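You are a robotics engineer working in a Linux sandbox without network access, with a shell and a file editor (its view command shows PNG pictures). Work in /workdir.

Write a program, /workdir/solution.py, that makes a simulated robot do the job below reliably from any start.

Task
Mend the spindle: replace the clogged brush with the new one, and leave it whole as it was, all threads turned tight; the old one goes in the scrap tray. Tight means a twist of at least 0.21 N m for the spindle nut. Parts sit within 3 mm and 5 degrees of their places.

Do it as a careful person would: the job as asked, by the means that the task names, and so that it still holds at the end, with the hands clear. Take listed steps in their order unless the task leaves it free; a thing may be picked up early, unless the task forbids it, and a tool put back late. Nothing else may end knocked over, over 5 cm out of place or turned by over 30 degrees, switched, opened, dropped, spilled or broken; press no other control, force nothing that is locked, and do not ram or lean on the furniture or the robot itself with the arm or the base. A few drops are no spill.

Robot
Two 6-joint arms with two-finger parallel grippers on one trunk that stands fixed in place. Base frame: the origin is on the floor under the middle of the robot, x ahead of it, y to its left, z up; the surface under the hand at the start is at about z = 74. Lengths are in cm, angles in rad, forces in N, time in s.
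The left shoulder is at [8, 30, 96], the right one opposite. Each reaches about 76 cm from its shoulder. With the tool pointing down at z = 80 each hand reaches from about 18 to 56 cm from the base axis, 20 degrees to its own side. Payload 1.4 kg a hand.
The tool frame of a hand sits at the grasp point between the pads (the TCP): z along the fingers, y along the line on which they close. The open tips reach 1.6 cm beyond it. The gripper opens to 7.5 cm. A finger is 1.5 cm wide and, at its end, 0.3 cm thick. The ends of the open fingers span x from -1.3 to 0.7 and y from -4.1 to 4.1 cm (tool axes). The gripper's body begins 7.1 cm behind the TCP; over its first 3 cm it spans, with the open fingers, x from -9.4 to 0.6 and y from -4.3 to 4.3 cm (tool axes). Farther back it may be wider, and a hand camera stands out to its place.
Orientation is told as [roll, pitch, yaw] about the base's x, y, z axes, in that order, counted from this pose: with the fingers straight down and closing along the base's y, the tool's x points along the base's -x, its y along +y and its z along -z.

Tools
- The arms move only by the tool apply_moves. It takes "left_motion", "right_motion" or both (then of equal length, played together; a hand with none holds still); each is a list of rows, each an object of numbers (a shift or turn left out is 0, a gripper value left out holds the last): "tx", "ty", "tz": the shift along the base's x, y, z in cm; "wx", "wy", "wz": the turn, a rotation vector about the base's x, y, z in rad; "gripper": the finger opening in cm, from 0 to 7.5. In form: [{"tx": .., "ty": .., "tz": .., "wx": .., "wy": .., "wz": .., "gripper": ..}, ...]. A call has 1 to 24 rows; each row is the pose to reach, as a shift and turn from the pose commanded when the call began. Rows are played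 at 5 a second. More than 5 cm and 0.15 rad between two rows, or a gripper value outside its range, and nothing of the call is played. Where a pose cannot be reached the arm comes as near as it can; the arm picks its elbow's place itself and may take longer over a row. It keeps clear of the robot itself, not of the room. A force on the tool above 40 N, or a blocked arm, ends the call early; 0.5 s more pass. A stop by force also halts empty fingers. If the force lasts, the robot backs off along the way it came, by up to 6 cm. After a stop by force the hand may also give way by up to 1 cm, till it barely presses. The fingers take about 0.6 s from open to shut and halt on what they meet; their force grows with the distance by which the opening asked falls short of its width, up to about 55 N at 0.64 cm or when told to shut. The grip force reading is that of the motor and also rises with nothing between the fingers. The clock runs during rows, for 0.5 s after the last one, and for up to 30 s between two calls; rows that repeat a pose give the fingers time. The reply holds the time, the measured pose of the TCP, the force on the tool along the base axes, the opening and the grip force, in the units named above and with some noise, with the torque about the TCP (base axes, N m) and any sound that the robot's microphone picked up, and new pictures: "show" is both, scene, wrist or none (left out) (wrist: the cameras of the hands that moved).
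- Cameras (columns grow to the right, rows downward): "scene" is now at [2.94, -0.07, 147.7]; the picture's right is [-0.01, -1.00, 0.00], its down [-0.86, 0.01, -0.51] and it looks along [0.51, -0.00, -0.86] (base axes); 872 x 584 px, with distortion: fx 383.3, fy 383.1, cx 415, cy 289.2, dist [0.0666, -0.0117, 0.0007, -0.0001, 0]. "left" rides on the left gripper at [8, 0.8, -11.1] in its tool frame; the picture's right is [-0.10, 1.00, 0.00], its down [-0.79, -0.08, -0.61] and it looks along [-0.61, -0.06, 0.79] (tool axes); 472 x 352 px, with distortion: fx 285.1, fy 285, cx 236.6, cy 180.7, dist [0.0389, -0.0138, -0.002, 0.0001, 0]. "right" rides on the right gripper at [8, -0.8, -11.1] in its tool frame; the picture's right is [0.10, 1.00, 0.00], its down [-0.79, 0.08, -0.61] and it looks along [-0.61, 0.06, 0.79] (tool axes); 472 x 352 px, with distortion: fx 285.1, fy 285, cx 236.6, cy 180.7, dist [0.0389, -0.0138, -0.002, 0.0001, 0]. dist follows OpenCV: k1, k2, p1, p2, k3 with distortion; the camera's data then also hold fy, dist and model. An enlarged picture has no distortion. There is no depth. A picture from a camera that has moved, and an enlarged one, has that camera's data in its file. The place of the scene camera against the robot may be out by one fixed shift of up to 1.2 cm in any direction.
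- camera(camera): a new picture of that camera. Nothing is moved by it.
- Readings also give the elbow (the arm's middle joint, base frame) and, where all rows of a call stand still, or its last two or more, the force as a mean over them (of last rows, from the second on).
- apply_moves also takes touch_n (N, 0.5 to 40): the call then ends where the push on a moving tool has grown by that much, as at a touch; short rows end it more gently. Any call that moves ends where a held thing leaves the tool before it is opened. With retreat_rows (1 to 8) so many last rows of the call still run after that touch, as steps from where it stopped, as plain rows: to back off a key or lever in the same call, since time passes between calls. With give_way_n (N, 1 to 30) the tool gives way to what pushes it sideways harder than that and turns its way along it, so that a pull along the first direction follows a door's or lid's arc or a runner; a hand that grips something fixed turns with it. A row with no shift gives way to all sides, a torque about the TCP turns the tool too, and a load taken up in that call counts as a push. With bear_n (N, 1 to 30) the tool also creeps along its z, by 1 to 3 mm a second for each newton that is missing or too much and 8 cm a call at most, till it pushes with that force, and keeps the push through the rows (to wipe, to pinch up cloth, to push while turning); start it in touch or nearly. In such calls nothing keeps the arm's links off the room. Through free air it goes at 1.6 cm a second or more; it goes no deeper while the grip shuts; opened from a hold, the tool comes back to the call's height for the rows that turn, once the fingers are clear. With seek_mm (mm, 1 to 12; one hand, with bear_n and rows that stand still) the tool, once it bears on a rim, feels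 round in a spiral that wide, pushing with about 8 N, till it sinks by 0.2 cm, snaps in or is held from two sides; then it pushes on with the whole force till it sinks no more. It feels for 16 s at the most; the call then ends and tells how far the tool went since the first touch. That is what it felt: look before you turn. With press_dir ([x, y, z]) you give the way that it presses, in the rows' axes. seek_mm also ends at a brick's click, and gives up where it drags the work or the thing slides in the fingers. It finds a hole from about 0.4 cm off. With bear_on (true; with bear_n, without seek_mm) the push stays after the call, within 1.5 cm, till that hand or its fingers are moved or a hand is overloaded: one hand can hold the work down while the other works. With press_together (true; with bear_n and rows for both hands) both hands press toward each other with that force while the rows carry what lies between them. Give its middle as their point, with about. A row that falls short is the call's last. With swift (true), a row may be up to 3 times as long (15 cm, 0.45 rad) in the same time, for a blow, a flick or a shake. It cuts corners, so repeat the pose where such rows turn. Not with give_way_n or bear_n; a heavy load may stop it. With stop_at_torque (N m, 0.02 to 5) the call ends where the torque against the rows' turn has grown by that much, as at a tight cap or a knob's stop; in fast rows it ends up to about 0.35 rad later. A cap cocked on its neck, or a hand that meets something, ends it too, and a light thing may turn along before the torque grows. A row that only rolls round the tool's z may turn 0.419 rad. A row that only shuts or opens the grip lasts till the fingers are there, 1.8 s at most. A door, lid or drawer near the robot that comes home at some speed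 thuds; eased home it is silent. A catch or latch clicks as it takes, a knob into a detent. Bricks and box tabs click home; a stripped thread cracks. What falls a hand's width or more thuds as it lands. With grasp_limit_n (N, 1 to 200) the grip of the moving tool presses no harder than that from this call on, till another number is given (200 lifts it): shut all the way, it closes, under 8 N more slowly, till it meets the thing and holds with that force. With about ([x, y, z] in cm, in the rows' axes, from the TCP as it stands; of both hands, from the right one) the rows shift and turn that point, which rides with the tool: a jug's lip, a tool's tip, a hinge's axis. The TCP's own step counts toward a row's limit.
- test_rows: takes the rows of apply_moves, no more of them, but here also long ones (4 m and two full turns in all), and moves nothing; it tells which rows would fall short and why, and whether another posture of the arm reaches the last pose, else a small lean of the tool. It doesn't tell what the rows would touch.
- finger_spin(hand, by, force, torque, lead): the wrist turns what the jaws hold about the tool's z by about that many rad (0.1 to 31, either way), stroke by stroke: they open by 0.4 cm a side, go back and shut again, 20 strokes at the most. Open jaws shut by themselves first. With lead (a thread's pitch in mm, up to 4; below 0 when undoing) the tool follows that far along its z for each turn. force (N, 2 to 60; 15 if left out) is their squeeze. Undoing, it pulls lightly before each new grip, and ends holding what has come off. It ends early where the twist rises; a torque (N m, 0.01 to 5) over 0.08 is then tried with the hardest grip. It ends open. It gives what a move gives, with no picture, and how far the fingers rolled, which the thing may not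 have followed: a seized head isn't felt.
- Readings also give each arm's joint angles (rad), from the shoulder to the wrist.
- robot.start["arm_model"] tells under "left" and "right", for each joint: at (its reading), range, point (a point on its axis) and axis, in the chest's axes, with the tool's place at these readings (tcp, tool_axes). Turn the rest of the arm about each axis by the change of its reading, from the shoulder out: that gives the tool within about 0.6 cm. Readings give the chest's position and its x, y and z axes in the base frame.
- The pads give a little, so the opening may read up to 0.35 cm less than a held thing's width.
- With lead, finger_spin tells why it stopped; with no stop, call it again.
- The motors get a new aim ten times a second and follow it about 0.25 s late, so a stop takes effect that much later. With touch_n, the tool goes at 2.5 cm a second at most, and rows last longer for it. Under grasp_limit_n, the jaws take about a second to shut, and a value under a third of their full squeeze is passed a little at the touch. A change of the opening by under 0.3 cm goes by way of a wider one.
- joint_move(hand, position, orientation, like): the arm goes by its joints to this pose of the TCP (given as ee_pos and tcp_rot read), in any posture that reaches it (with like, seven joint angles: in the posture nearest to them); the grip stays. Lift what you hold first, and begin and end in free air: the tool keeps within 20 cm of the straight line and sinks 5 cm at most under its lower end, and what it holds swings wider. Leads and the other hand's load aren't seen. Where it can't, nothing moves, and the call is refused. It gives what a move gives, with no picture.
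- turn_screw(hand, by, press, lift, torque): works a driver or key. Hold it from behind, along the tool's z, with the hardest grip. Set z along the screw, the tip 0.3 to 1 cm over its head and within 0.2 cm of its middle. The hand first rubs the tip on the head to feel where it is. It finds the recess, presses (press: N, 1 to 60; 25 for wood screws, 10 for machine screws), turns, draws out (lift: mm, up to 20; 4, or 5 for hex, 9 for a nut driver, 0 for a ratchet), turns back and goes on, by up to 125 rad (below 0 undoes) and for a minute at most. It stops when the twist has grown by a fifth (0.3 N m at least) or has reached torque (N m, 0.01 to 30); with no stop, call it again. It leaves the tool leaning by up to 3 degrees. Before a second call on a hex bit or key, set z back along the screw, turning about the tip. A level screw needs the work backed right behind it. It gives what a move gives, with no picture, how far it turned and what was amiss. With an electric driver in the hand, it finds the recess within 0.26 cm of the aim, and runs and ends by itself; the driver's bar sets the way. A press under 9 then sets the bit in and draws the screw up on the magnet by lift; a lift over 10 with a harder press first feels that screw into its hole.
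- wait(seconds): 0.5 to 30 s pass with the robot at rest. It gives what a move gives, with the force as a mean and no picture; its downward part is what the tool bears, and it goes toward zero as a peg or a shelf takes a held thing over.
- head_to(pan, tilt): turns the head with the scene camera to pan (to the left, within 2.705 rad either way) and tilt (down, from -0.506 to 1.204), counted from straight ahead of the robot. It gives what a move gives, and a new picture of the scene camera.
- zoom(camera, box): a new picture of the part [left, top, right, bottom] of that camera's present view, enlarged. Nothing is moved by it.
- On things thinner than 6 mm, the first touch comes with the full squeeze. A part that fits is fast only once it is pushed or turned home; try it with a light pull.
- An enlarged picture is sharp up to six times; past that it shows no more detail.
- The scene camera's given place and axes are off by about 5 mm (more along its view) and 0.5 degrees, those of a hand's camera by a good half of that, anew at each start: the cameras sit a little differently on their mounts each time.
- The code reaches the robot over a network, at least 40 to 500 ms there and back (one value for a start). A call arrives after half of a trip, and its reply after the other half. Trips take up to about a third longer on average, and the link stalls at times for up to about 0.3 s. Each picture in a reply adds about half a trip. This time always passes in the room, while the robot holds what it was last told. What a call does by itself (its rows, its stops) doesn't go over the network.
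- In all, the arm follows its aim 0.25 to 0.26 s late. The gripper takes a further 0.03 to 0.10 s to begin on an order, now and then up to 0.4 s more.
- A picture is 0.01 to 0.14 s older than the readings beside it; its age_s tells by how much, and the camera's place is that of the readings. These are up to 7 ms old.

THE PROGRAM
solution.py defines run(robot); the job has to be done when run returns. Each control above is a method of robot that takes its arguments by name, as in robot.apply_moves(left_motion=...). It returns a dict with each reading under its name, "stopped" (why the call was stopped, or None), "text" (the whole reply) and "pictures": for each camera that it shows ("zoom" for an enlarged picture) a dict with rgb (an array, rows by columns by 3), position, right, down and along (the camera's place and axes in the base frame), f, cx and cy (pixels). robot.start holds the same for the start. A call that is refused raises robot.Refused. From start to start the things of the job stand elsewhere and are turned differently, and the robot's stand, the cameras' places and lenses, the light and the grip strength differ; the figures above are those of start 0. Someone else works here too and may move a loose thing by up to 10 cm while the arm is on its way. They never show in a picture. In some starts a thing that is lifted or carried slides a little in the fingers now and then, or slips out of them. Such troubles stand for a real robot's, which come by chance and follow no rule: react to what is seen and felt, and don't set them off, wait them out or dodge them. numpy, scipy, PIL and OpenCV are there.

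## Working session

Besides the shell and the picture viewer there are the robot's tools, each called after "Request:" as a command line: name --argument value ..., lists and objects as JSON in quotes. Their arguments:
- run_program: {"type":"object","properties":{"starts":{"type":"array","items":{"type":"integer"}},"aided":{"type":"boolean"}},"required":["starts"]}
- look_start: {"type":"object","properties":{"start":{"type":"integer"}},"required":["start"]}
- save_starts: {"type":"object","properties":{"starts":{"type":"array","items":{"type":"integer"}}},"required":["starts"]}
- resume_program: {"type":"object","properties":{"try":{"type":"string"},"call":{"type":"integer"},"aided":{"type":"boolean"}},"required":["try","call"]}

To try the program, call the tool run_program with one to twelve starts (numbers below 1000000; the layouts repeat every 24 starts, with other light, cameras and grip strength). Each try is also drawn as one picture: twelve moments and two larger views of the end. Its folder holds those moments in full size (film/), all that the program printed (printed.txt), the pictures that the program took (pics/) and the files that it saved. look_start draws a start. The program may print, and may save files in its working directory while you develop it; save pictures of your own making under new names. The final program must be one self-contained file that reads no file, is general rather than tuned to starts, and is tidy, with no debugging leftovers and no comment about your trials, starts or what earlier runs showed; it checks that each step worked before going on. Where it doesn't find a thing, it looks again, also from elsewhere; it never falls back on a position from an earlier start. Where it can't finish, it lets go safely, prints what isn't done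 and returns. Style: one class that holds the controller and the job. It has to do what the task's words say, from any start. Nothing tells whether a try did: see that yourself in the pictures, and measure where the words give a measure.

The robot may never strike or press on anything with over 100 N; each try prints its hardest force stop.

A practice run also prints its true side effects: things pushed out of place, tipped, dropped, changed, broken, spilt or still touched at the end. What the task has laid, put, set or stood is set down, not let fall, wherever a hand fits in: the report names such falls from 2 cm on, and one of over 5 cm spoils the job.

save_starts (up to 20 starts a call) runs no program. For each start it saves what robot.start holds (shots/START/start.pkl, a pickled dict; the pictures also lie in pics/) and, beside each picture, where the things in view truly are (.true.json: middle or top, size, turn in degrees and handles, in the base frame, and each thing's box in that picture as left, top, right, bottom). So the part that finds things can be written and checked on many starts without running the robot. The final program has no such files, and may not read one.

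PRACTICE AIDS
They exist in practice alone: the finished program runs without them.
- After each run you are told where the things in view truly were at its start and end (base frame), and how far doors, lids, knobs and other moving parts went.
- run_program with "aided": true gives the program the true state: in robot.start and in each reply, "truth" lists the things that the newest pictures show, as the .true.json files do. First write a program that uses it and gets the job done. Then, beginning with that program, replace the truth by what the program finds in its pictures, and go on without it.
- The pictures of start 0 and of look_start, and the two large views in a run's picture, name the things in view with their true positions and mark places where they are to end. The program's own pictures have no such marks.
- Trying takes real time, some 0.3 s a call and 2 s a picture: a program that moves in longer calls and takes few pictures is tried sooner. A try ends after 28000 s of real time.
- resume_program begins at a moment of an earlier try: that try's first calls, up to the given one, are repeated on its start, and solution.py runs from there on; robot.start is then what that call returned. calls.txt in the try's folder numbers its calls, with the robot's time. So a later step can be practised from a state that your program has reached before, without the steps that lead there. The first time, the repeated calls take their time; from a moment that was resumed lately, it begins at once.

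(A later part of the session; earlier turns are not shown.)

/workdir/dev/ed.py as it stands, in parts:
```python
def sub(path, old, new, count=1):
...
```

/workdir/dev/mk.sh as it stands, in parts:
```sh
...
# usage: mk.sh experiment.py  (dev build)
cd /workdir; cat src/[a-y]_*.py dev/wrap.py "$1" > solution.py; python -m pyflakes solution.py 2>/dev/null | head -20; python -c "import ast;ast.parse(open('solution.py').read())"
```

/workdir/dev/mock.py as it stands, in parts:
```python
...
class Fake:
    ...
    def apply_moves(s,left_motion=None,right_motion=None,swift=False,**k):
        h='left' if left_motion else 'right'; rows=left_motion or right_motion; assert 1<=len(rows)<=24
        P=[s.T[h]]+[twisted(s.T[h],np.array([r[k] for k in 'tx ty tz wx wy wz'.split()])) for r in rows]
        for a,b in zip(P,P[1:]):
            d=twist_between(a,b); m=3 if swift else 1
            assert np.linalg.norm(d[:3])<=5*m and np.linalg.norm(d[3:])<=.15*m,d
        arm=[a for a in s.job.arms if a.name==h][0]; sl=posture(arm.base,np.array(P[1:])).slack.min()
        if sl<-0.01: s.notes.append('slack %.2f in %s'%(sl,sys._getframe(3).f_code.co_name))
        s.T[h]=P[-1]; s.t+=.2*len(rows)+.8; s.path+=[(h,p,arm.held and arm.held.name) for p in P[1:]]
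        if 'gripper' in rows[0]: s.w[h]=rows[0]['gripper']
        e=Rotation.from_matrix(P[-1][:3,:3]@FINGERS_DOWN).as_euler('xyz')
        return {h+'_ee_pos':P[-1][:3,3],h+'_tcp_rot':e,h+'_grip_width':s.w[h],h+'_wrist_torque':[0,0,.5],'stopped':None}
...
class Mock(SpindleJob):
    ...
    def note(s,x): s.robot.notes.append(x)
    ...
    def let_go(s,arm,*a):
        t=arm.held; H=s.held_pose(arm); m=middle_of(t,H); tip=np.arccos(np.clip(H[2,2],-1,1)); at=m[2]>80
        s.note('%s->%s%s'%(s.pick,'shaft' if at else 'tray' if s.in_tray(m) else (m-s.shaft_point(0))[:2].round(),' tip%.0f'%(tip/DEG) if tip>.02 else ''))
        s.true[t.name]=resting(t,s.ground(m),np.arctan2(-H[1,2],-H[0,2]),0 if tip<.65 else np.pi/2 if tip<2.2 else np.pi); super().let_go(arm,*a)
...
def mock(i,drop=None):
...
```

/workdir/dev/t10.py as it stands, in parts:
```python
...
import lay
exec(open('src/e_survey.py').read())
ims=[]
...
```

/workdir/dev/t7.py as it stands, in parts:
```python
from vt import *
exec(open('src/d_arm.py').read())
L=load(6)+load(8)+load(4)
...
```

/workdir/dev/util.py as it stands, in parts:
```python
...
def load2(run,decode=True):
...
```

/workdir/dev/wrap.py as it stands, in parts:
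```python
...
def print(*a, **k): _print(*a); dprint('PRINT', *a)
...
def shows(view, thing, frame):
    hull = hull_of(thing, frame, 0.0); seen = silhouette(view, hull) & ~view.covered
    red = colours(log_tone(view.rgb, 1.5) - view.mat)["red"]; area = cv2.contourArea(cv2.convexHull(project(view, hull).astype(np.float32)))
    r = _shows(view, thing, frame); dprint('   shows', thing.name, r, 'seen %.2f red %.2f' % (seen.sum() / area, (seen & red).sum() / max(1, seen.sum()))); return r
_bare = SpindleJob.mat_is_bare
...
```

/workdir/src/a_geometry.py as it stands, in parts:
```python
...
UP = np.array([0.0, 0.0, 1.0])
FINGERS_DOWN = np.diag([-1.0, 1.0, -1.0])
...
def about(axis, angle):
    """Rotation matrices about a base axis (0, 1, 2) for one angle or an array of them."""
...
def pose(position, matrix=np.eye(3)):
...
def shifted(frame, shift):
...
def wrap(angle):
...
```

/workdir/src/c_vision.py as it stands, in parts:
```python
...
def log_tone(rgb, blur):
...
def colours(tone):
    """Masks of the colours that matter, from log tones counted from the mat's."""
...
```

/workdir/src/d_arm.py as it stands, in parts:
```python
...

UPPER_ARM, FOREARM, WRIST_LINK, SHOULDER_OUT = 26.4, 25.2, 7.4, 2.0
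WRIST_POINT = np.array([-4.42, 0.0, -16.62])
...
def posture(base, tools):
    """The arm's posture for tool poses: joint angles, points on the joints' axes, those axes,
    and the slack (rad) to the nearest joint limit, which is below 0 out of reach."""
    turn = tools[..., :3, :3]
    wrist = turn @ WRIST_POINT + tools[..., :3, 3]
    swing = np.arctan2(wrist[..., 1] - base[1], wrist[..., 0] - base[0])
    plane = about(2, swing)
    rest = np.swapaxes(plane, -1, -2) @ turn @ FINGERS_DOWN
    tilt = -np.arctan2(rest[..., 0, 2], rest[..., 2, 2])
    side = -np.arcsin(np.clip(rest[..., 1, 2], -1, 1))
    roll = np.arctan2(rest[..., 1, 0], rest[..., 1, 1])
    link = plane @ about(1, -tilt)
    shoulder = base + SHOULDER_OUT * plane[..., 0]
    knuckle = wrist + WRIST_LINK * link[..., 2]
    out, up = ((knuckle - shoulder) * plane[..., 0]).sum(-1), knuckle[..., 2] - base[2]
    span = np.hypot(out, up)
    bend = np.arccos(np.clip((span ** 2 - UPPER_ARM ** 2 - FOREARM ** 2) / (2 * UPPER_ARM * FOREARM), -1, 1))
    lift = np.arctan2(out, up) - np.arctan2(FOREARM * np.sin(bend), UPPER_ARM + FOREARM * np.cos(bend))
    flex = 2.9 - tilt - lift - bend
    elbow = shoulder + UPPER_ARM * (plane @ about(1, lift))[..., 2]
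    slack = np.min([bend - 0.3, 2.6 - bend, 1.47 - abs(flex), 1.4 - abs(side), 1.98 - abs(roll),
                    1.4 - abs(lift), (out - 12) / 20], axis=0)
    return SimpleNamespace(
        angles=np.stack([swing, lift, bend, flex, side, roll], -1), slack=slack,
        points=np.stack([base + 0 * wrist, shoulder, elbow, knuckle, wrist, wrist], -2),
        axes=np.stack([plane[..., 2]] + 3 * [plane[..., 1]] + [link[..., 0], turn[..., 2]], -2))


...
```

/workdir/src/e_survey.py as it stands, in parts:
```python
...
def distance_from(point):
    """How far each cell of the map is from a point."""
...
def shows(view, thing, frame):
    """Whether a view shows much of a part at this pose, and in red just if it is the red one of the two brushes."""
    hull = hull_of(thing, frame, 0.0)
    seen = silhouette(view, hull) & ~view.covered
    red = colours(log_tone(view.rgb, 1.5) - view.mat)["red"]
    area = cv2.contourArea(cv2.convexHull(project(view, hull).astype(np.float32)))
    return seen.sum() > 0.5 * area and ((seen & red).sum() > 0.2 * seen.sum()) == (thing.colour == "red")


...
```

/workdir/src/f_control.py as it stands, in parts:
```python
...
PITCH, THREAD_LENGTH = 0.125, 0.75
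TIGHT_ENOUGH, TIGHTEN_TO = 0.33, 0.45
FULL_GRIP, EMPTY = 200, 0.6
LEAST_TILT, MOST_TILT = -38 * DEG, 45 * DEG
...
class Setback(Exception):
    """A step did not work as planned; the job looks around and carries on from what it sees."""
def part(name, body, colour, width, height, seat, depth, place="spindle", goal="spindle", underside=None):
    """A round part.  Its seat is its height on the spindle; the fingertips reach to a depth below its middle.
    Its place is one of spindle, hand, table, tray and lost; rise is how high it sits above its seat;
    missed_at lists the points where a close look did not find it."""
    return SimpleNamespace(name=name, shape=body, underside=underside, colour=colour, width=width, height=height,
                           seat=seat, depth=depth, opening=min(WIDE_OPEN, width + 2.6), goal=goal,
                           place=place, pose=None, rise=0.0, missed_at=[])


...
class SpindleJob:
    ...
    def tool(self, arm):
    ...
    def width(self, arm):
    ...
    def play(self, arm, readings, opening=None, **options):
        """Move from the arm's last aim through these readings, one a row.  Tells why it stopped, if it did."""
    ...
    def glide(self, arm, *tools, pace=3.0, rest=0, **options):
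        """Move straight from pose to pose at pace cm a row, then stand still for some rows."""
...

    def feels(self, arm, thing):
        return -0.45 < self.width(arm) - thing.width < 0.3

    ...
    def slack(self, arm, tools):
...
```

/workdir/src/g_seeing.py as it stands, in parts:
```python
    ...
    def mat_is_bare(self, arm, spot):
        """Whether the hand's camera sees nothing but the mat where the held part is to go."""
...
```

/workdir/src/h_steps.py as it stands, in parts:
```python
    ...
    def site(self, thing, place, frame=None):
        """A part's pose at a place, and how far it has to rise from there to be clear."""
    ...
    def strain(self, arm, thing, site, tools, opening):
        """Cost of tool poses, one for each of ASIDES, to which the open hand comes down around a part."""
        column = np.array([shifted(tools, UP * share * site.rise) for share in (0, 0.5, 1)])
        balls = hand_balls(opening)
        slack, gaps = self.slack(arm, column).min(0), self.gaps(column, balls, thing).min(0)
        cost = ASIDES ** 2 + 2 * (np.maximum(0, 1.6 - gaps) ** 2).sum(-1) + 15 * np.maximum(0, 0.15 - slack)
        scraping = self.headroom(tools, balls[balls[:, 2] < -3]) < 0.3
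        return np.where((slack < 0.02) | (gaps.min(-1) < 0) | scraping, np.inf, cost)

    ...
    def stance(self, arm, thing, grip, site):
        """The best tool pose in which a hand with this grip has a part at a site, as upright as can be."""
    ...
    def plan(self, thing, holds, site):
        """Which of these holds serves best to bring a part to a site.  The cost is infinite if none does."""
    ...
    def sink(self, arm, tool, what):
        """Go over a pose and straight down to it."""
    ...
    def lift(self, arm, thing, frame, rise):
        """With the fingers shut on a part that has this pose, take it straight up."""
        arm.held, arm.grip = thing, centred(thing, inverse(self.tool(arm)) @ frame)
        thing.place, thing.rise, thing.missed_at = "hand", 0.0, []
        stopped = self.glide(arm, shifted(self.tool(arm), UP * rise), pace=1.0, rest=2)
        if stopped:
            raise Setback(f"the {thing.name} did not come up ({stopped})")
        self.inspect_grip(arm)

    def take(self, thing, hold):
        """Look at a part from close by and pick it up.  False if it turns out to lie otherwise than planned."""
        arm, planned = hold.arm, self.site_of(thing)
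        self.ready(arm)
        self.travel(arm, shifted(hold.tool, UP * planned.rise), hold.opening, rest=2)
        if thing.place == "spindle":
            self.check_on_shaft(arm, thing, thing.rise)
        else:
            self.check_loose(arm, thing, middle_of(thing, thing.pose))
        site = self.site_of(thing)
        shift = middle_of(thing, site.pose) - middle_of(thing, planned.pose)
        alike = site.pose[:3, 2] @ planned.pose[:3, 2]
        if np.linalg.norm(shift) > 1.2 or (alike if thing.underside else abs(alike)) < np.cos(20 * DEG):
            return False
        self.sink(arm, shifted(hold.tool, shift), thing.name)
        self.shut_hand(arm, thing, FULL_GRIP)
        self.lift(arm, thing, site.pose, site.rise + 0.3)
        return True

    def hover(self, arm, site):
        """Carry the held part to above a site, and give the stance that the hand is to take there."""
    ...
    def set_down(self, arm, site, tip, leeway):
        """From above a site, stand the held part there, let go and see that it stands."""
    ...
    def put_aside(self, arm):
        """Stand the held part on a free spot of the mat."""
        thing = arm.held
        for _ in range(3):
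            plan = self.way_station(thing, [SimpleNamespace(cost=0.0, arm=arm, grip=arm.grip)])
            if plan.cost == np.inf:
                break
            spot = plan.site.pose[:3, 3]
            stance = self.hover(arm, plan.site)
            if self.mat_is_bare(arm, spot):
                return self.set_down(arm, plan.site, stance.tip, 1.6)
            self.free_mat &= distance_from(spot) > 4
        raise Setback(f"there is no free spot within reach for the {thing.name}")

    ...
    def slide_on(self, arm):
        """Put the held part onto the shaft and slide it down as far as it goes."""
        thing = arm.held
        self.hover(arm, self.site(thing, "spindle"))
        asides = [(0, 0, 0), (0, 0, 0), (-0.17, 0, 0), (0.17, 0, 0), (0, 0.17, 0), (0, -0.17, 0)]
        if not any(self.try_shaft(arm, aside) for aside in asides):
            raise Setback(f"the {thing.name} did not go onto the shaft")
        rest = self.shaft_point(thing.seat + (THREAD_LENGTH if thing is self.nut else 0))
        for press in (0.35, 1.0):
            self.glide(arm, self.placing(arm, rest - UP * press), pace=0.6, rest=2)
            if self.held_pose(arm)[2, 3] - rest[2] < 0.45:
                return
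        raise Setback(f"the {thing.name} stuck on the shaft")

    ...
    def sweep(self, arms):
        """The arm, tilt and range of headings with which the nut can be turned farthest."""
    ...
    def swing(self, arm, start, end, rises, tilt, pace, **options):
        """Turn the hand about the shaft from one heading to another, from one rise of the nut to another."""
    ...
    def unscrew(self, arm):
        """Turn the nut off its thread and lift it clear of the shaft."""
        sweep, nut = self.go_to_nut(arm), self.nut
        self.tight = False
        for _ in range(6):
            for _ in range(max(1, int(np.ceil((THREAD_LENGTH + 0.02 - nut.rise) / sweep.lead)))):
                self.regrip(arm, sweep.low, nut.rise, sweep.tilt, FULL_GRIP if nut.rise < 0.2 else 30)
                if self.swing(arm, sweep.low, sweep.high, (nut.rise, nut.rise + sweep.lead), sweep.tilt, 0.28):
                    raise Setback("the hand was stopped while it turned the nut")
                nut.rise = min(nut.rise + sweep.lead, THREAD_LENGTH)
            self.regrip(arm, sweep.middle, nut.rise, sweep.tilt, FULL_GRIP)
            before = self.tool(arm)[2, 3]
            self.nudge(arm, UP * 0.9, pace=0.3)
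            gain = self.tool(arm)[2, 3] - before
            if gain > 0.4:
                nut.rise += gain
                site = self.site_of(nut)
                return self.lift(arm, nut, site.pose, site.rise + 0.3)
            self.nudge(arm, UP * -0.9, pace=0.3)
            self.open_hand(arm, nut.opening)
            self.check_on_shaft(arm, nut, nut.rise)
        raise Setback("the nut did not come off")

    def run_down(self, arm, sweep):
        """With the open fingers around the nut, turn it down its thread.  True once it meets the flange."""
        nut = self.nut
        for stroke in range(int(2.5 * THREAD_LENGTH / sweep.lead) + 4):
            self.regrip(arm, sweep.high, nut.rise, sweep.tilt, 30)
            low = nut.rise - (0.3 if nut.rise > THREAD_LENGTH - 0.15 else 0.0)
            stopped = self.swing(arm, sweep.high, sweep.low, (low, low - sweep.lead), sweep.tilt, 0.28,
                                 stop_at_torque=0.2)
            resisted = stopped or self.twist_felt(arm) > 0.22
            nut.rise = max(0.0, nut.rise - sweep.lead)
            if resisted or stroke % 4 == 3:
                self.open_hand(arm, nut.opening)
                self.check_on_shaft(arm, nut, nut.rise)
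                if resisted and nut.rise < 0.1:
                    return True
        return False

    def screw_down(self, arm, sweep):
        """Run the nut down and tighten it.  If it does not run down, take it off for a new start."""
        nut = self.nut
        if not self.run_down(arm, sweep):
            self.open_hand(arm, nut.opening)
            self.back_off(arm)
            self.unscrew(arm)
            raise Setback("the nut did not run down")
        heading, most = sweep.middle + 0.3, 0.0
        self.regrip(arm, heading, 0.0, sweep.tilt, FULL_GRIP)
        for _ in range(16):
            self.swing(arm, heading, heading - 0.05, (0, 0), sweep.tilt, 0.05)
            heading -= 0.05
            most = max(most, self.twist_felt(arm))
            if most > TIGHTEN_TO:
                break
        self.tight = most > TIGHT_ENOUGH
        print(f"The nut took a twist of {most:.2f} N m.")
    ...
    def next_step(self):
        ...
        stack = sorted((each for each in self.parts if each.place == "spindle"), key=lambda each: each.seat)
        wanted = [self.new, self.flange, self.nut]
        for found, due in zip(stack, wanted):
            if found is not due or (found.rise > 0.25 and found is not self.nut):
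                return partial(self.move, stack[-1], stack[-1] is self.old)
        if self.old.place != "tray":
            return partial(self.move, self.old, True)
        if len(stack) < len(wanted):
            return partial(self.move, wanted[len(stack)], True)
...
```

View /workdir/runs/016_start7/film.png

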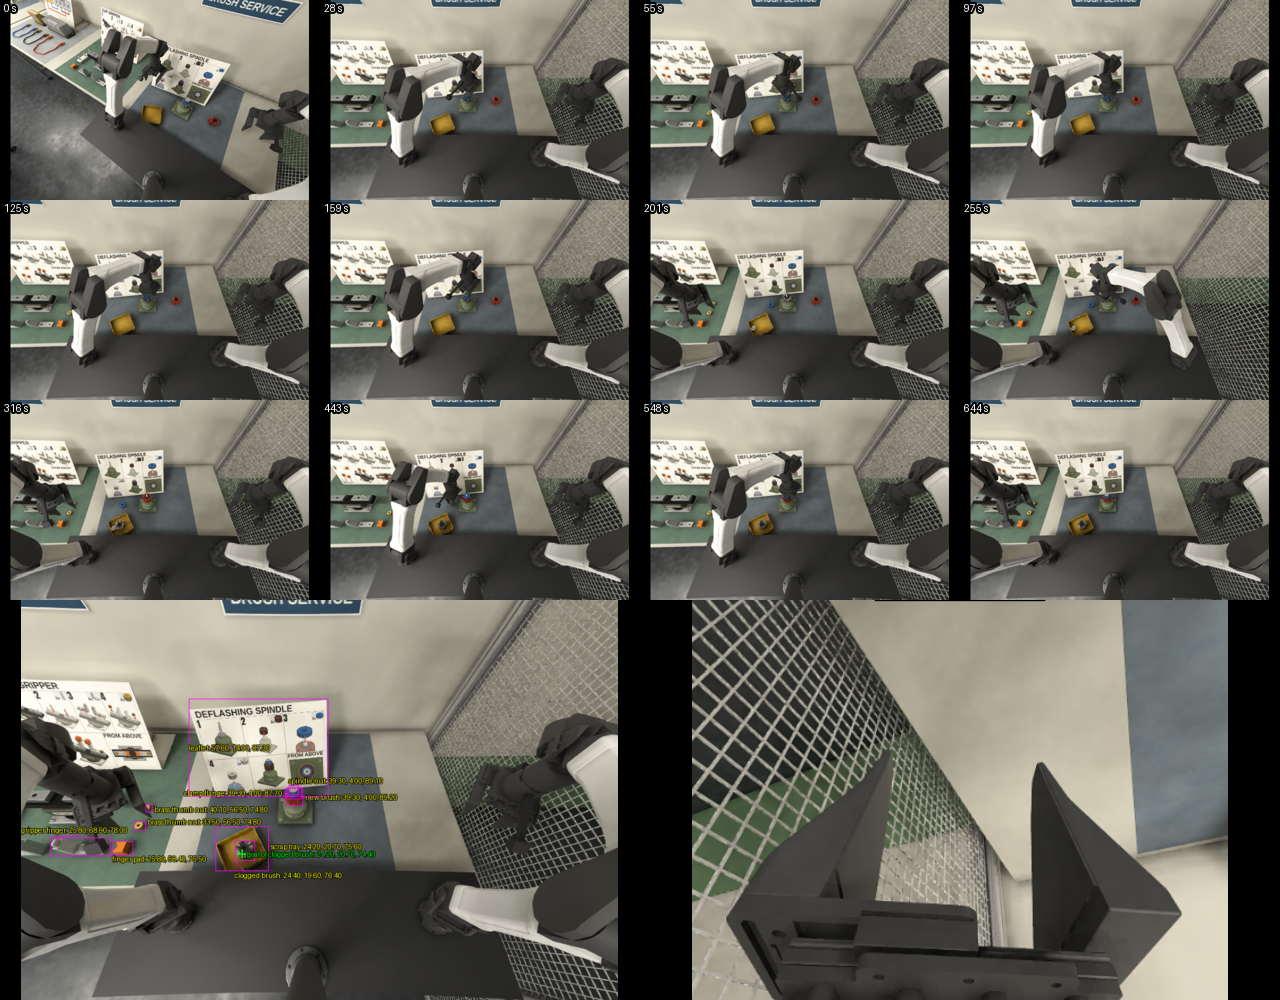

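```bash
cd /workdir && python - <<'EOF'
import sys; sys.path.insert(0,'dev')
from util import *
for run,i in (('16:7',81),('14:5',78),('13:13',120)):
    D=load2(run,False); L=D['log']; e=L[i]; h='left' if 'left_motion' in e['kw'] else 'right'
    print(run,L[i-1][h+'_ee_pos'],'->',e[h+'_ee_pos'],e[h+'_tcp_rot'],e[h+'_contact_force'],e['stopped'][:30])
    print(np.array([[r[k] for k in ('tx','ty','tz','wz')] for r in e['kw'][h+'_motion']]).round(1)[:16].T)
    for x in L[i:i+6]:
        t=[t for t in x.get('truth',[]) if t['name']=='spindle nut']
        if t: print(x['n'],x['time_s'],t[0]['centre'])
EOF
grep -E "glide|nudge|swing|shut_hand|inspect" runs/016_start7/dev.txt | sed -n '/#31[0-9]/,$p' | cut -c1-200 | sed -E 's/ \[.\.*.*\] -> //' | head -24; grep -E "^#|see_loose|fit.*recognise" runs/016_start19/dev.txt | grep -B14 -A8 "False lost" | cut -c1-170
```

```text
16:7 [39.01, 4.73, 93.17] -> [35.69, 13.25, 85.39] [-0.033, -0.171, -0.529] [-1.4, 0.8, -1.2] stopped in row 9 (left hand): 
[[ -0.4  -1.2  -2.2  -3.   -3.2  -3.3  -3.3  -3.3  -2.8  -1.5  -0.1   0.3   0.3   0.3]
 [  0.6   1.8   3.1   4.4   5.6   7.    8.2   9.6  10.7  11.4  11.9  12.1  12.1  12.1]
 [ -0.3  -1.   -2.1  -3.3  -4.7  -6.2  -7.5  -9.  -10.5 -11.7 -12.4 -12.7 -12.7 -12.7]
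 [  0.    0.    0.    0.1   0.1   0.1   0.1   0.2   0.2   0.2   0.3   0.3   0.3   0.3]]
82 167.4 [22.6, 25.3, 75.2]
83 168.8 [22.6, 25.3, 75.2]
84 172.1 [22.6, 25.3, 75.2]
85 172.1 [22.6, 25.3, 75.2]
86 172.1 [22.6, 25.3, 75.2]
87 172.1 [22.6, 25.3, 75.2]
14:5 [43.72, -1.73, 93.57] -> [46.6, 5.99, 86.4] [0.003, -0.34, -0.539] [0.4, -0.1, -1.2] stopped in row 9 (left hand): 
[[ -0.1  -0.4   0.2   1.    1.7   2.3   2.9   3.6   4.3   5.2   6.4   7.7   8.4   8.4   8.4]
 [  0.8   2.3   3.8   5.    6.2   7.1   7.8   8.9  10.   11.1  12.   12.4  12.6  12.6  12.6]
 [ -0.1  -0.3  -1.4  -2.7  -4.2  -5.8  -7.5  -9.  -10.5 -11.9 -13.1 -13.9 -14.3 -14.3 -14.3]
 [  0.    0.    0.1   0.1   0.1   0.1   0.2   0.2   0.2   0.2   0.3   0.3   0.3   0.3   0.3]]
79 166.0 [45.9, 9.9, 74.8]
13:13 [39.06, -6.53, 93.21] -> [28.73, -4.74, 96.46] [-0.009, -0.22, 1.07] [-1.8, -2.0, -1.5] stopped in row 12 (right hand)
[[ -0.   -0.   -0.   -0.8  -2.5  -4.5  -6.5  -8.5 -10.2 -11.  -11.  -11.  -10.9 -10.9 -10.9 -10.9]
 [ -0.   -0.   -0.    0.1   0.4   0.8   1.1   1.5   1.8   1.9   1.9   1.9   2.    2.    2.    2. ]
 [  0.7   2.2   3.    3.    3.    3.    2.9   2.9   2.9   2.9   2.    0.2  -2.1  -4.4  -6.6  -8.9]
 [  0.    0.    0.    0.    0.1   0.2   0.3   0.3   0.4   0.4   0.4   0.4   0.4   0.4   0.4   0.4]]
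121 246.6 [1.9, 28.9, 21.0]
  #312 swing t 615.6 tip [-0.01 -0.1  14.83] rot [-0.023, -0.173, -0.368] F [5.0, -4
  #313 shut_hand t 617.0 tip [-0.    0.1  14.72] rot [-0.011, -0.171, -0.375] F [-0.7, 0.2, 0.0] T [0.08, -0.08, -0.01] w 2.71 53.3
  #314 swing t 618.4 tip [ 0.01  0.11 14.72] rot [-0.014, -0.173, -0.382] F [1.6, -
  #315 swing t 619.8 tip [-0.01  0.08 14.72] rot [-0.016, -0.173, -0.426] F [0.2, -
  #316 swing t 621.2 tip [-0.03  0.05 14.73] rot [-0.018, -0.175, -0.466] F [0.3, -1
  #317 swing t 622.5 tip [ 0.    0.01 14.72] rot [-0.019, -0.176, -0.515] F [-0.6, -0
  #318 swing t 624.0 tip [-0.04  0.03 14.72] rot [-0.024, -0.174, -0.578] F [-1.1, 0.
  #319 swing t 625.4 tip [-0.09  0.08 14.72] rot [-0.028, -0.171, -0.632] F [-0.8, 0.
  #320 swing t 626.8 tip [-0.06  0.07 14.73] rot [-0.03, -0.174, -0.689] F [-0.6, 0.9
  #321 swing t 628.1 tip [-0.09  0.13 14.73] rot [-0.031, -0.173, -0.726] F [0.2, -0.5
  #322 swing t 629.5 tip [-0.13  0.12 14.74] rot [-0.035, -0.176, -0.759] F [1.5, -1.1,
  #323 swing t 631.0 tip [-0.15  0.12 14.74] rot [-0.036, -0.178, -0.8] F [-0.6, -0.9, 
  #324 swing t 632.4 tip [-0.15  0.13 14.78] rot [-0.038, -0.178, -0.846] F [6.3, -6.0
  #326 glide t 635.4 tip [-0.01  0.26 17.13] rot [-0.038, -0.175, -0.89] F [-1.1, 0.2, -0.9] T [0.0, -0.01, -0.02] w 5.36 0.0
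   fit49 #177 recognise sup 0.03 n 45 d [-0.41 -0.44 -0.1 ] deg [ 4.89 -7.61  0.01] sd [0.26 0.18 0.33] [4.52 3.91 9.9 ]
   fit50 #177 recognise sup 0.02 n 40 d [-0.45 -0.55 -0.06] deg [ 5.31 -7.29  0.06] sd [0.29 0.21 0.35] [4.87 5.55 9.91]
   fit51 #177 recognise sup 0.01 n 61 d [0.99 0.64 0.2 ] deg [-0.12  0.14 -6.3 ] sd [0.18 0.16 0.24] [1.88 1.81 3.06]
   fit52 #177 recognise sup 0.02 n 34 d [-0.76 -0.55 -0.03] deg [ 0.03 -0.02  7.98] sd [0.17 0.2  0.26] [1.92 1.96 5.4 ]
   fit53 #177 recognise sup 0.01 n 82 d [ 0.47  1.1  -0.08] deg [  0.    -0.03 -12.1 ] sd [0.16 0.12 0.22] [2.   1.62 2.71]
   fit54 #177 recognise sup 0.02 n 76 d [-0.69 -0.53 -0.03] deg [-0.11  0.28  5.09] sd [0.15 0.17 0.22] [1.95 1.61 2.57]
   fit55 #177 recognise sup 0.03 n 64 d [0.79 0.62 0.14] deg [  0.18  -0.12 -19.89] sd [0.19 0.14 0.25] [1.63 1.82 1.74]
   fit56 #177 recognise sup 0.03 n 65 d [0.64 0.73 0.04] deg [  0.33  -0.23 -20.06] sd [0.19 0.14 0.25] [1.6  1.81 1.66]
   fit57 #177 recognise sup 0.02 n 83 d [ 0.45  1.05 -0.12] deg [0.02 0.08 0.3 ] sd [0.16 0.12 0.2 ] [1.98 1.67 3.02]
   fit58 #177 recognise sup 0.02 n 90 d [ 0.46  1.08 -0.13] deg [ -0.09  -0.17 -11.89] sd [0.16 0.12 0.21] [1.95 1.79 2.97]
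   fit59 #177 recognise sup 0.01 n 84 d [-0.4   0.02 -0.18] deg [-0.12 -0.04  3.68] sd [0.15 0.14 0.21] [1.74 1.97 3.18]
   fit60 #177 recognise sup 0.01 n 86 d [ 0.22  0.41 -0.05] deg [-0.26 -0.07  0.47] sd [0.17 0.13 0.22] [1.71 1.98 2.78]
   fit61 #177 recognise sup 0.02 n 77 d [0.33 0.31 0.03] deg [-0.23 -0.23  0.17] sd [0.17 0.13 0.21] [1.83 1.83 2.77]
   fit62 #177 recognise sup 0.02 n 90 d [ 0.04  0.59 -0.15] deg [-0.1  -0.09 -2.74] sd [0.16 0.13 0.21] [1.89 1.91 2.88]
  #177 see_loose spindle nut False lost rise 0.00  ([38.2, 2.4, 74.8], 0)
#177 t=325.7 free_hands []
#178 t=329.5 survey []
   fit63 #182 recognise sup 0.80 n 70 d [-0.71 -0.61 -0.06] deg [-0.34  0.04 -0.  ] sd [0.09 0.06 0.14] [0.43 0.4  0.5 ]
  #182 see_loose clogged brush True tray rise 0.00 (array([46.79, 28.22, 76.34]), 'tip 0') ([47.4, 27.5, 76.4], 0)
   fit64 #183 recognise sup 0.82 n 92 d [-0.35  0.    0.02] deg [ 0.02 -0.27 -0.  ] sd [0.06 0.01 0.13] [0.4  0.42 0.5 ]
   fit65 #183 recognise sup 0.53 n 103 d [-0.02  0.03 -0.19] deg [-0.05  0.67  0.  ] sd [0.07 0.01 0.14] [0.45 0.44 0.5 ]
  #183 see_loose spindle nut True table rise 0.00 (array([37.62,  3.04, 74.82]), 'tip 0') ([38.2, 2.4, 74.8], 0)
#183 t=334.1 move ['spindle nut', True]
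```

```bash
cd /workdir && cat > dev/tq.py <<'EOF'
import sys; sys.path.insert(0,'/workdir/dev')
from util import *
for run in sys.argv[1:]:
    try: D=load2(run,False)
    except Exception: continue
    L=D['log']
    idx=[i for i,e in enumerate(L) if e['kw'].get('grasp_limit_n')==200]
    i=idx[-1]; h='left' if 'left_motion' in L[i]['kw'] else 'right'
    out=[]
    for e in L[i:i+18]:
        if e['call']!='apply_moves' or e[h+'_grip_width']>3.2: break
        t=[t for t in e.get('truth') or [] if t['name']=='spindle nut']
        out.append('%s:%.2f/%.0f'%('%.0f'%t[0]['yaw'] if t else '',e[h+'_wrist_torque'][2],np.linalg.norm(e[h+'_contact_force'])))
    print(run,h[0],' '.join(out))
EOF
python dev/tq.py 16:0 16:5 16:6 16:7 16:8 16:13 16:16 16:19 14:1 14:2 14:3 14:4 14:9 14:10 14:11; python - <<'EOF'
import sys; sys.path.insert(0,'/workdir/dev')
from util import *
D=load2('16:7',False); L=D['log']
for e in L[318:326]: print(e['n'],e['left_joint angles'],e['left_contact_force'],e['left_wrist_torque'],e['left_ee_pos'],e['left_grip_width'])
print(D['start']['arm_model']['left']['range'])
print([ (e['n'],[t for t in e['truth'] if t['name']=='spindle nut'][0]['yaw']) for e in L[246:312] if e['kw'].get('grasp_limit_n')])
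print(L[-1]['truth'][0], L[-1]['text'][-600:])
EOF
```

```text
16:0 r -43:0.04/3 -43:0.25/2 -46:0.26/1 -48:0.34/2 -50:0.50/8
16:5 l -25:0.01/2 -27:0.22/3 -29:0.18/3 -32:0.25/3 -34:0.33/2 -37:0.46/7
16:6 l -47:0.02/1 -47:0.29/1 -49:0.39/2 -52:0.43/3 -54:0.51/1
16:7 l -21:-0.01/1 -21:0.26/3 -24:0.30/2 -26:0.34/2 -26:0.37/1 -26:0.30/1 -27:0.24/2 -27:0.18/1 -27:0.30/1 -27:0.43/2 -29:0.44/2 -30:0.69/9
16:8 r -42:-0.02/1 -42:0.28/3 -44:0.40/3 -46:0.47/3
16:13 r -36:0.01/1 -37:0.30/4 -39:0.52/8
16:16 l -45:-0.02/2 -45:0.32/7 -47:0.45/3 -49:0.48/3
16:19 l -40:-0.01/4 -40:0.30/2 -42:0.43/6 -43:0.56/11
14:1 r -34:-0.01/1 -35:0.25/2 -37:0.34/2 -38:0.37/2 -38:0.25/1 -39:0.19/1 -39:0.20/1 -39:0.32/2 -40:0.44/5 -42:0.42/2 -44:0.53/2
14:2 l -10:-0.01/1 -10:0.28/2 -13:0.60/9
14:3 r -36:-0.06/1 -37:0.21/4 -37:0.15/1 -37:0.22/1 -38:0.28/2 -40:0.34/2 -42:0.34/3 -44:0.41/1 -46:0.49/1
14:4 r -35:-0.03/3 -35:0.26/2 -37:0.27/8 -39:0.40/1 -39:0.31/2 -40:0.28/10 -40:0.39/2 -41:0.49/2
14:9 l -25:-0.01/3 -25:0.20/1 -28:0.24/1 -30:0.28/1 -33:0.40/1 -34:0.44/3 -36:0.47/2
14:10 l -30:0.02/1 -31:0.19/2 -34:0.26/2 -36:0.32/2 -39:0.34/3 -41:0.43/3 -44:0.47/1
14:11 l -32:0.01/2 -33:0.17/2 -36:0.22/2 -39:0.28/2 -41:0.34/3 -43:0.42/3 -46:0.48/2
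319 [0.644, 0.592, 0.0, 1.344, 1.037, 1.545, 0.012] [-0.8, 0.1, 1.5] [0.14, -0.08, 0.24] [38.91, 4.71, 90.38] 2.67
320 [0.644, 0.59, 0.0, 1.346, 1.033, 1.532, -0.045] [-0.6, 0.9, -0.4] [-0.03, -0.02, 0.18] [38.95, 4.73, 90.38] 2.65
321 [0.644, 0.59, 0.0, 1.344, 1.037, 1.524, -0.082] [0.2, -0.5, -0.5] [-0.11, -0.06, 0.3] [38.94, 4.8, 90.39] 2.63
322 [0.644, 0.588, 0.0, 1.347, 1.035, 1.517, -0.113] [1.5, -1.1, 1.3] [0.02, 0.15, 0.43] [38.91, 4.81, 90.39] 2.62
323 [0.644, 0.588, 0.0, 1.347, 1.035, 1.508, -0.154] [-0.6, -0.9, 1.1] [0.11, -0.08, 0.44] [38.91, 4.82, 90.39] 2.62
324 [0.644, 0.588, 0.0, 1.346, 1.04, 1.497, -0.199] [6.3, -6.0, 2.4] [0.12, 0.09, 0.69] [38.93, 4.85, 90.43] 2.63
325 [0.642, 0.59, 0.0, 1.351, 1.035, 1.491, -0.255] [-5.3, 4.0, -1.6] [0.04, -0.06, 0.03] [39.05, 4.96, 90.23] 5.36
326 [0.641, 0.588, 0.0, 1.253, 1.141, 1.491, -0.246] [-1.1, 0.2, -0.9] [0.0, -0.01, -0.02] [39.09, 5.0, 92.78] 5.36
[[-2.58309, 3.01942], [-1.53589, 2.05949], [0.0, 0.0], [0.03491, 3.05433], [-1.53589, 1.53589], [0.03491, 3.10669], [-2.05949, 2.05949]]
[(249, -9.0), (253, -165.0), (257, 36.0), (261, -123.0), (267, 77.0), (271, -81.0), (275, 120.0), (279, -40.0), (285, 162.0), (289, 3.0), (293, -156.0), (297, 46.0), (303, -113.0), (307, 88.0)]
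{'name': 'new brush', 'centre': [39.3, 4.0, 85.2], 'size': [5.5, 5.5, 4.0], 'yaw': -80.0, 'tilt': 0, 'foot_top_z': [83.2, 87.2]} 6.06 times; it has an f, cx and cy of its own
```

```bash
cd /workdir && cat > dev/tq.py <<'EOF'
import sys; sys.path.insert(0,'/workdir/dev')
from util import *
exec(''.join(open(f).read() for f in sorted(glob.glob('/workdir/src/[a-d]_*.py'))))
def both(e,h):
    r=e[h+'_tcp_rot']; R=about(2,r[2])@about(1,r[1])@about(0,r[0])@FINGERS_DOWN
    F=np.array(e[h+'_contact_force']); T=np.array(e[h+'_wrist_torque'])
    lever=R@np.array([4.42,0,0])/100
    return T[2], -(T+np.cross(lever,F))@R[:,2], np.linalg.norm(F)
if __name__=='__main__':
  for run in sys.argv[1:]:
    try: D=load2(run,False)
    except Exception: continue
    L=D['log']
    idx=[i for i,e in enumerate(L) if e['kw'].get('grasp_limit_n')==200]
    i=idx[-1]; h='left' if 'left_motion' in L[i]['kw'] else 'right'
    out=[]
    for e in L[i:i+18]:
        if e['call']!='apply_moves' or e[h+'_grip_width']>3.2: break
        t=[t for t in e.get('truth') or [] if t['name']=='spindle nut']
        out.append('%s:%.2f/%.2f'%(('%.0f'%t[0]['yaw'] if t else '',)+both(e,h)[:2]))
    free=[both(e,hh) for e in L[:85] for hh in ('left','right') if hh+'_motion' in e['kw'] and e['kw'].get('swift') and e[hh+'_grip_width']>3.5 and e['kw'][hh+'_motion'][-1]['wz']<0]
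    run_=[both(e,h) for e in L if e['kw'].get('stop_at_torque') and not e['stopped']]
    print(run,h[0],'open',np.mean(free,0).round(2),np.std(free,0).round(2)[:2],'running',np.mean(run_,0).round(2)[:2],' '.join(out))
EOF
python dev/tq.py 16:0 16:5 16:6 16:7 16:8 16:13 16:16 16:19 14:1 14:2 14:3 14:4 14:9 14:10 14:11
```

```text
16:0 r open [0.02 0.11 3.59] [0.02 0.14] running [0.04 0.13] -43:0.04/-0.01 -43:0.25/0.28 -46:0.26/0.25 -48:0.34/0.39 -50:0.50/0.57
16:5 l open [0.03 0.14 5.7 ] [0.03 0.27] running [0.05 0.04] -25:0.01/0.02 -27:0.22/0.23 -29:0.18/0.25 -32:0.25/0.29 -34:0.33/0.32 -37:0.46/0.44
16:6 l open [0.02 0.1  2.92] [0.03 0.11] running [0.04 0.14] -47:0.02/-0.06 -47:0.29/0.26 -49:0.39/0.37 -52:0.43/0.45 -54:0.51/0.47
16:7 l open [0.02 0.04 3.21] [0.02 0.14] running [0.04 0.07] -21:-0.01/-0.02 -21:0.26/0.27 -24:0.30/0.33 -26:0.34/0.36 -26:0.37/0.37 -26:0.30/0.31 -27:0.24/0.23 -27:0.18/0.16 -27:0.30/0.31 -27:0.43/0.43 -29:0.44/0.46 -30:0.69/0.65
16:8 r open [0.01 0.08 2.69] [0.03 0.13] running [0.05 0.1 ] -42:-0.02/-0.02 -42:0.28/0.30 -44:0.40/0.41 -46:0.47/0.44
16:13 r open [0.04 0.14 3.61] [0.03 0.17] running [0.04 0.09] -36:0.01/-0.03 -37:0.30/0.36 -39:0.52/0.62
16:16 l open [0.01 0.02 3.46] [0.02 0.17] running [0.04 0.05] -45:-0.02/-0.11 -45:0.32/0.22 -47:0.45/0.47 -49:0.48/0.51
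16:19 l open [0.03 0.17 3.93] [0.03 0.17] running [0.06 0.1 ] -40:-0.01/0.04 -40:0.30/0.34 -42:0.43/0.41 -43:0.56/0.43
14:1 r open [0.01 0.17 4.09] [0.03 0.16] running [0.04 0.08] -34:-0.01/-0.06 -35:0.25/0.27 -37:0.34/0.36 -38:0.37/0.40 -38:0.25/0.23 -39:0.19/0.19 -39:0.20/0.21 -39:0.32/0.40 -40:0.44/0.44 -42:0.42/0.41 -44:0.53/0.52
14:2 l open [0.02 0.22 5.84] [0.03 0.21] running [0.04 0.2 ] -10:-0.01/0.01 -10:0.28/0.32 -13:0.60/0.68
14:3 r open [0.04 0.03 2.12] [0.02 0.09] running [0.04 0.08] -36:-0.06/-0.13 -37:0.21/0.25 -37:0.15/0.21 -37:0.22/0.24 -38:0.28/0.30 -40:0.34/0.32 -42:0.34/0.36 -44:0.41/0.44 -46:0.49/0.50
14:4 r open [0.03 0.1  4.01] [0.03 0.19] running [0.03 0.13] -35:-0.03/-0.07 -35:0.26/0.19 -37:0.27/0.10 -39:0.40/0.40 -39:0.31/0.31 -40:0.28/0.26 -40:0.39/0.36 -41:0.49/0.50
14:9 l open [0.01 0.14 3.27] [0.02 0.07] running [0.03 0.17] -25:-0.01/-0.04 -25:0.20/0.23 -28:0.24/0.28 -30:0.28/0.35 -33:0.40/0.39 -34:0.44/0.50 -36:0.47/0.55
14:10 l open [0.03 0.14 5.54] [0.03 0.25] running [ 0.04 -0.01] -30:0.02/0.03 -31:0.19/0.24 -34:0.26/0.35 -36:0.32/0.37 -39:0.34/0.35 -41:0.43/0.47 -44:0.47/0.47
14:11 l open [0.02 0.08 2.66] [0.02 0.08] running [0.05 0.12] -32:0.01/-0.00 -33:0.17/0.18 -36:0.22/0.21 -39:0.28/0.26 -41:0.34/0.34 -43:0.42/0.41 -46:0.48/0.47
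```

```bash
cd /workdir && python - <<'EOF'
import sys; sys.path.insert(0,'dev')
from ed import sub
h='h_steps.py'; g='g_seeing.py'; f='f_control.py'; e='e_survey.py'; d='d_arm.py'
sub(d,'slack = np.min([bend - 0.3, 2.6','slack = np.min([(LONGEST_SPAN - span) / 10, 2.6')
sub(d,'''1.47 - abs(flex), 1.4 - abs(side), 1.98 - abs(roll),
                    1.4 - abs(lift)''','''1.47 - abs(flex), 1.4 - abs(side),
                    1.98 - abs(roll), 1.4 - abs(lift)''')
sub(d,'WRIST_LINK, SHOULDER_OUT = 26.4, 25.2, 7.4, 2.0','WRIST_LINK, SHOULDER_OUT, LONGEST_SPAN = 26.4, 25.2, 7.4, 2.0, 51.1')
sub(d,'and the slack (rad) to the nearest joint limit, which is below 0 out of reach.','and the slack to the nearest limit (in rad, or in dm of reach), which is below 0 out of reach.')
sub(h,''' + 15 * np.maximum(0, 0.15 - slack)
''','''
        cost += 15 * np.maximum(0, 0.15 - slack) + 200 * np.maximum(0, 0.08 - slack)
''')
sub(h,'np.where((slack < 0.02) |','np.where((slack < 0) |')
sub(f,'TIGHT_ENOUGH, TIGHTEN_TO = 0.33, 0.45','TIGHT_ENOUGH, TIGHTEN_TO = 0.32, 0.40')
sub(f,'FULL_GRIP, EMPTY = 200, 0.6','FULL_GRIP, TURNING_GRIP, CARRYING_GRIP = 200, 30, 14\nEMPTY = 0.6')
sub(h,'FULL_GRIP if nut.rise < 0.2 else 30)','FULL_GRIP if nut.rise < 0.2 else TURNING_GRIP)')
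sub(h,'sweep.tilt, 30)','sweep.tilt, TURNING_GRIP)')
sub(h,'''        for _ in range(16):
            self.swing(arm, heading, heading - 0.05, (0, 0), sweep.tilt, 0.05)
            heading -= 0.05
''','''        for _ in range(20):
            self.swing(arm, heading, heading - 0.04, (0, 0), sweep.tilt, 0.05)
            heading -= 0.04
''')
sub(f,'''    def feels(self''','''    def squeeze(self, arm, force):
        if self.play(arm, [arm.aim] * 2, 0, grasp_limit_n=force) or self.width(arm) < EMPTY:
            raise Setback(f"the {arm.held.name} has left the fingers")

    def feels(self''')
sub(h,'''        """With the fingers shut on a part that has this pose, take it straight up."""
''','''        """With the fingers shut on a part that has this pose, take it straight up.
        A light part needs a firm grip only while it slides on the shaft."""
        on_shaft = thing.place == "spindle"
''')
sub(h,'''        stopped = self.glide(arm, shifted(self.tool(arm), UP * rise), pace=1.0, rest=2)
        if stopped:
            raise Setback(f"the {thing.name} did not come up ({stopped})")
''','''        if not on_shaft:
            self.squeeze(arm, CARRYING_GRIP)
        stopped = self.glide(arm, shifted(self.tool(arm), UP * rise), pace=1.0, rest=2)
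        if stopped:
            raise Setback(f"the {thing.name} did not come up ({stopped})")
        if on_shaft:
            self.squeeze(arm, CARRYING_GRIP)
''')
sub(h,'''        self.hover(arm, self.site(thing, "spindle"))
''','''        self.hover(arm, self.site(thing, "spindle"))
        self.squeeze(arm, FULL_GRIP)
''')
sub(h,'''            if self.mat_is_bare(arm, spot):
                return self.set_down(arm, plan.site, stance.tip, 1.6)
            self.free_mat &= distance_from(spot) > 4
''','''            self.free_mat &= distance_from(spot) > 3
            if self.mat_is_bare(arm, spot):
                return self.set_down(arm, plan.site, stance.tip, 1.6)
''')
sub(h,'''        if self.old.place != "tray":
            return partial(self.move, self.old, True)
''','''        if self.old.place != "tray":
            return partial(self.move, self.old, True)
''')
sub(h,'''        wanted = [self.new, self.flange, self.nut]
''','''        wanted = [self.new, self.flange, self.nut]
        for thing in wanted:
            if thing.place == "tray":
                return partial(self.move, thing, False)
''')
sub(e,'seen.sum() > 0.5 * area','seen.sum() > 0.35 * area')
sub(h,'''        self.sink(arm, shifted(hold.tool, shift), thing.name)
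        self.shut_hand''','''        thing.missed_at.append(site.pose[:2, 3])
        self.sink(arm, shifted(hold.tool, shift), thing.name)
        self.shut_hand''')
sub(f,'missed_at lists the points where a close look did not find it.','missed_at lists the points where a close look or the fingers did not find it.')
sub('dev/wrap.py',"'seen %.2f red %.2f' % (seen.sum() / area, (seen & red).sum() / max(1, seen.sum())))","'seen %.2f' % (seen.sum() / area), ' '.join('%s %.2f' % (k, (seen & m).sum() / max(1, seen.sum())) for k, m in colours(log_tone(view.rgb, 1.5) - view.mat).items() if (seen & m).sum() > .03 * seen.sum()))")
sub('dev/mock.py',"        if 'gripper' in rows[0]: s.w[h]=rows[0]['gripper']","        if rows[0].get('gripper'): s.w[h]=rows[0]['gripper']")
sub('dev/mock.py',"        s.note('%s->%s%s'%(s.pick,","        s.note('%s s%.2f->%s%s'%(s.pick,s.slack(arm,np.array([s.tool(arm),shifted(s.tool(arm),UP*3)])).min(),")
EOF
export OMP_NUM_THREADS=1 OPENBLAS_NUM_THREADS=1; (python dev/mock.py 0 1 2 3 4 5 6 7 8 9 10 11 > /tmp/m1.txt 2>&1 &  python dev/mock.py 12 13 14 15 16 17 18 19 20 21 22 23 > /tmp/m2.txt 2>&1; wait); cat /tmp/m1.txt /tmp/m2.txt | sed -E 's/ w[0-9.]* z[0-9.]*//g; s/ s0\.[1-9][0-9]//g; s/\[[^]]*\]/m/g; s/shaft/S/g'
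```

```text
0 OK cpu 4 sim 456 R nut t12->m | R flange t12->m | L clogged t25->tray | R new t12->S | R flange t12->S | R nut t12->S
1 OK cpu 5 sim 467 R nut t20->m | L flange t16->m | L clogged t16->tray | R new t16->S | L flange t16->S | R nut t16->S
2 OK cpu 4 sim 436 L nut t20->m | L flange t16->m | L clogged t16->tray | L new t16->S | L flange t16->S | L nut t20->S
3 OK cpu 3 sim 436 R nut t12->m | R flange t12->m | R clogged t12->tray | R new t12->S | R flange t12->S | R nut t12->S
4 OK cpu 4 sim 435 R nut t12->m | R flange t20->m | R clogged t16->tray | R new t12->S | R flange t20->S | R nut t12->S
5 OK cpu 4 sim 446 L nut t25->m | L flange t16->m | L clogged t16->tray | L new t20->S | L flange t16->S | L nut t16->S
6 OK cpu 4 sim 456 R nut t16->m | R flange t12->m | L clogged t12->tray | R new t16->S | R flange t12->S | R nut t12->S
7 OK cpu 5 sim 460 L nut t12->m | L flange t12->m | R clogged t16->tray | R new t16->S | L flange t12->S | L nut t12->S
8 OK cpu 4 sim 435 R nut t12->m | R flange t20->m | R clogged t12->tray | R new t12->S | R flange t20->S | R nut t12->S
9 OK cpu 4 sim 438 L nut t20->m | L flange t16->m | L clogged t16->tray | L new t16->S | L flange t16->S | L nut t16->S
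10 OK cpu 5 sim 476 L nut t25->m | R flange t16->m | R clogged t16->tray | L new t16->S | R flange t16->S | L nut t16->S
11 OK cpu 4 sim 458 L nut t12->m | L flange t12->m | L clogged t12->tray | R new t16->S | L flange t12->S | L nut t12->S
12 OK cpu 4 sim 467 L nut t25->m | L flange t20->m | L clogged t16->tray | R new t16->S | R flange t16->S | L nut t16->S
13 OK cpu 4 sim 435 R nut t12->m | R flange t12->m | R clogged t16->tray | R new t12->S | R flange t12->S | R nut t12->S
14 OK cpu 4 sim 437 R nut t16->m | R flange t12->m | R clogged t12->tray | R new t16->S | R flange t12->S | R nut t12->S
15 OK cpu 4 sim 469 R nut t20->m | L flange t16->m | R clogged t16->tray | R new t16->S | L flange t16->S | R nut t16->S
16 OK cpu 4 sim 437 L nut t12->m | L flange t16->m | L clogged t12->tray | L new t12->S | L flange t16->S | L nut t12->S
17 OK cpu 4 sim 435 L nut t20->m | L flange t16->m | L clogged t16->tray | L new t16->S | L flange t16->S | L nut t16->S
18 OK cpu 4 sim 456 R nut t12->m | R flange t12->m | R clogged t12->tray | L new t12->S | R flange t12->S | R nut t12->S
19 OK cpu 6 sim 480 L nut t20->m | L flange t16->m | L clogged t16->tray | R new t12->m | L new t16->S | L flange t16->S | L nut t16->S
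20 OK cpu 4 sim 436 L nut t20->m | L flange t25->m | L clogged t16->tray | L new t16->S | L flange t25->S | L nut t16->S
21 OK cpu 5 sim 503 R nut t25->m | R flange t20->m | L clogged t12->tray | L new t12->S | R flange t20->S | R nut t20->S
22 OK cpu 4 sim 437 R nut t12->m | R flange t12->m | R clogged t16->tray | R new t12->S | R flange t12->S | R nut t12->S
23 OK cpu 4 sim 436 R nut t12->m | R flange t16->m | R clogged t12->tray | R new t12->S | R flange t16->S | R nut t12->S
```

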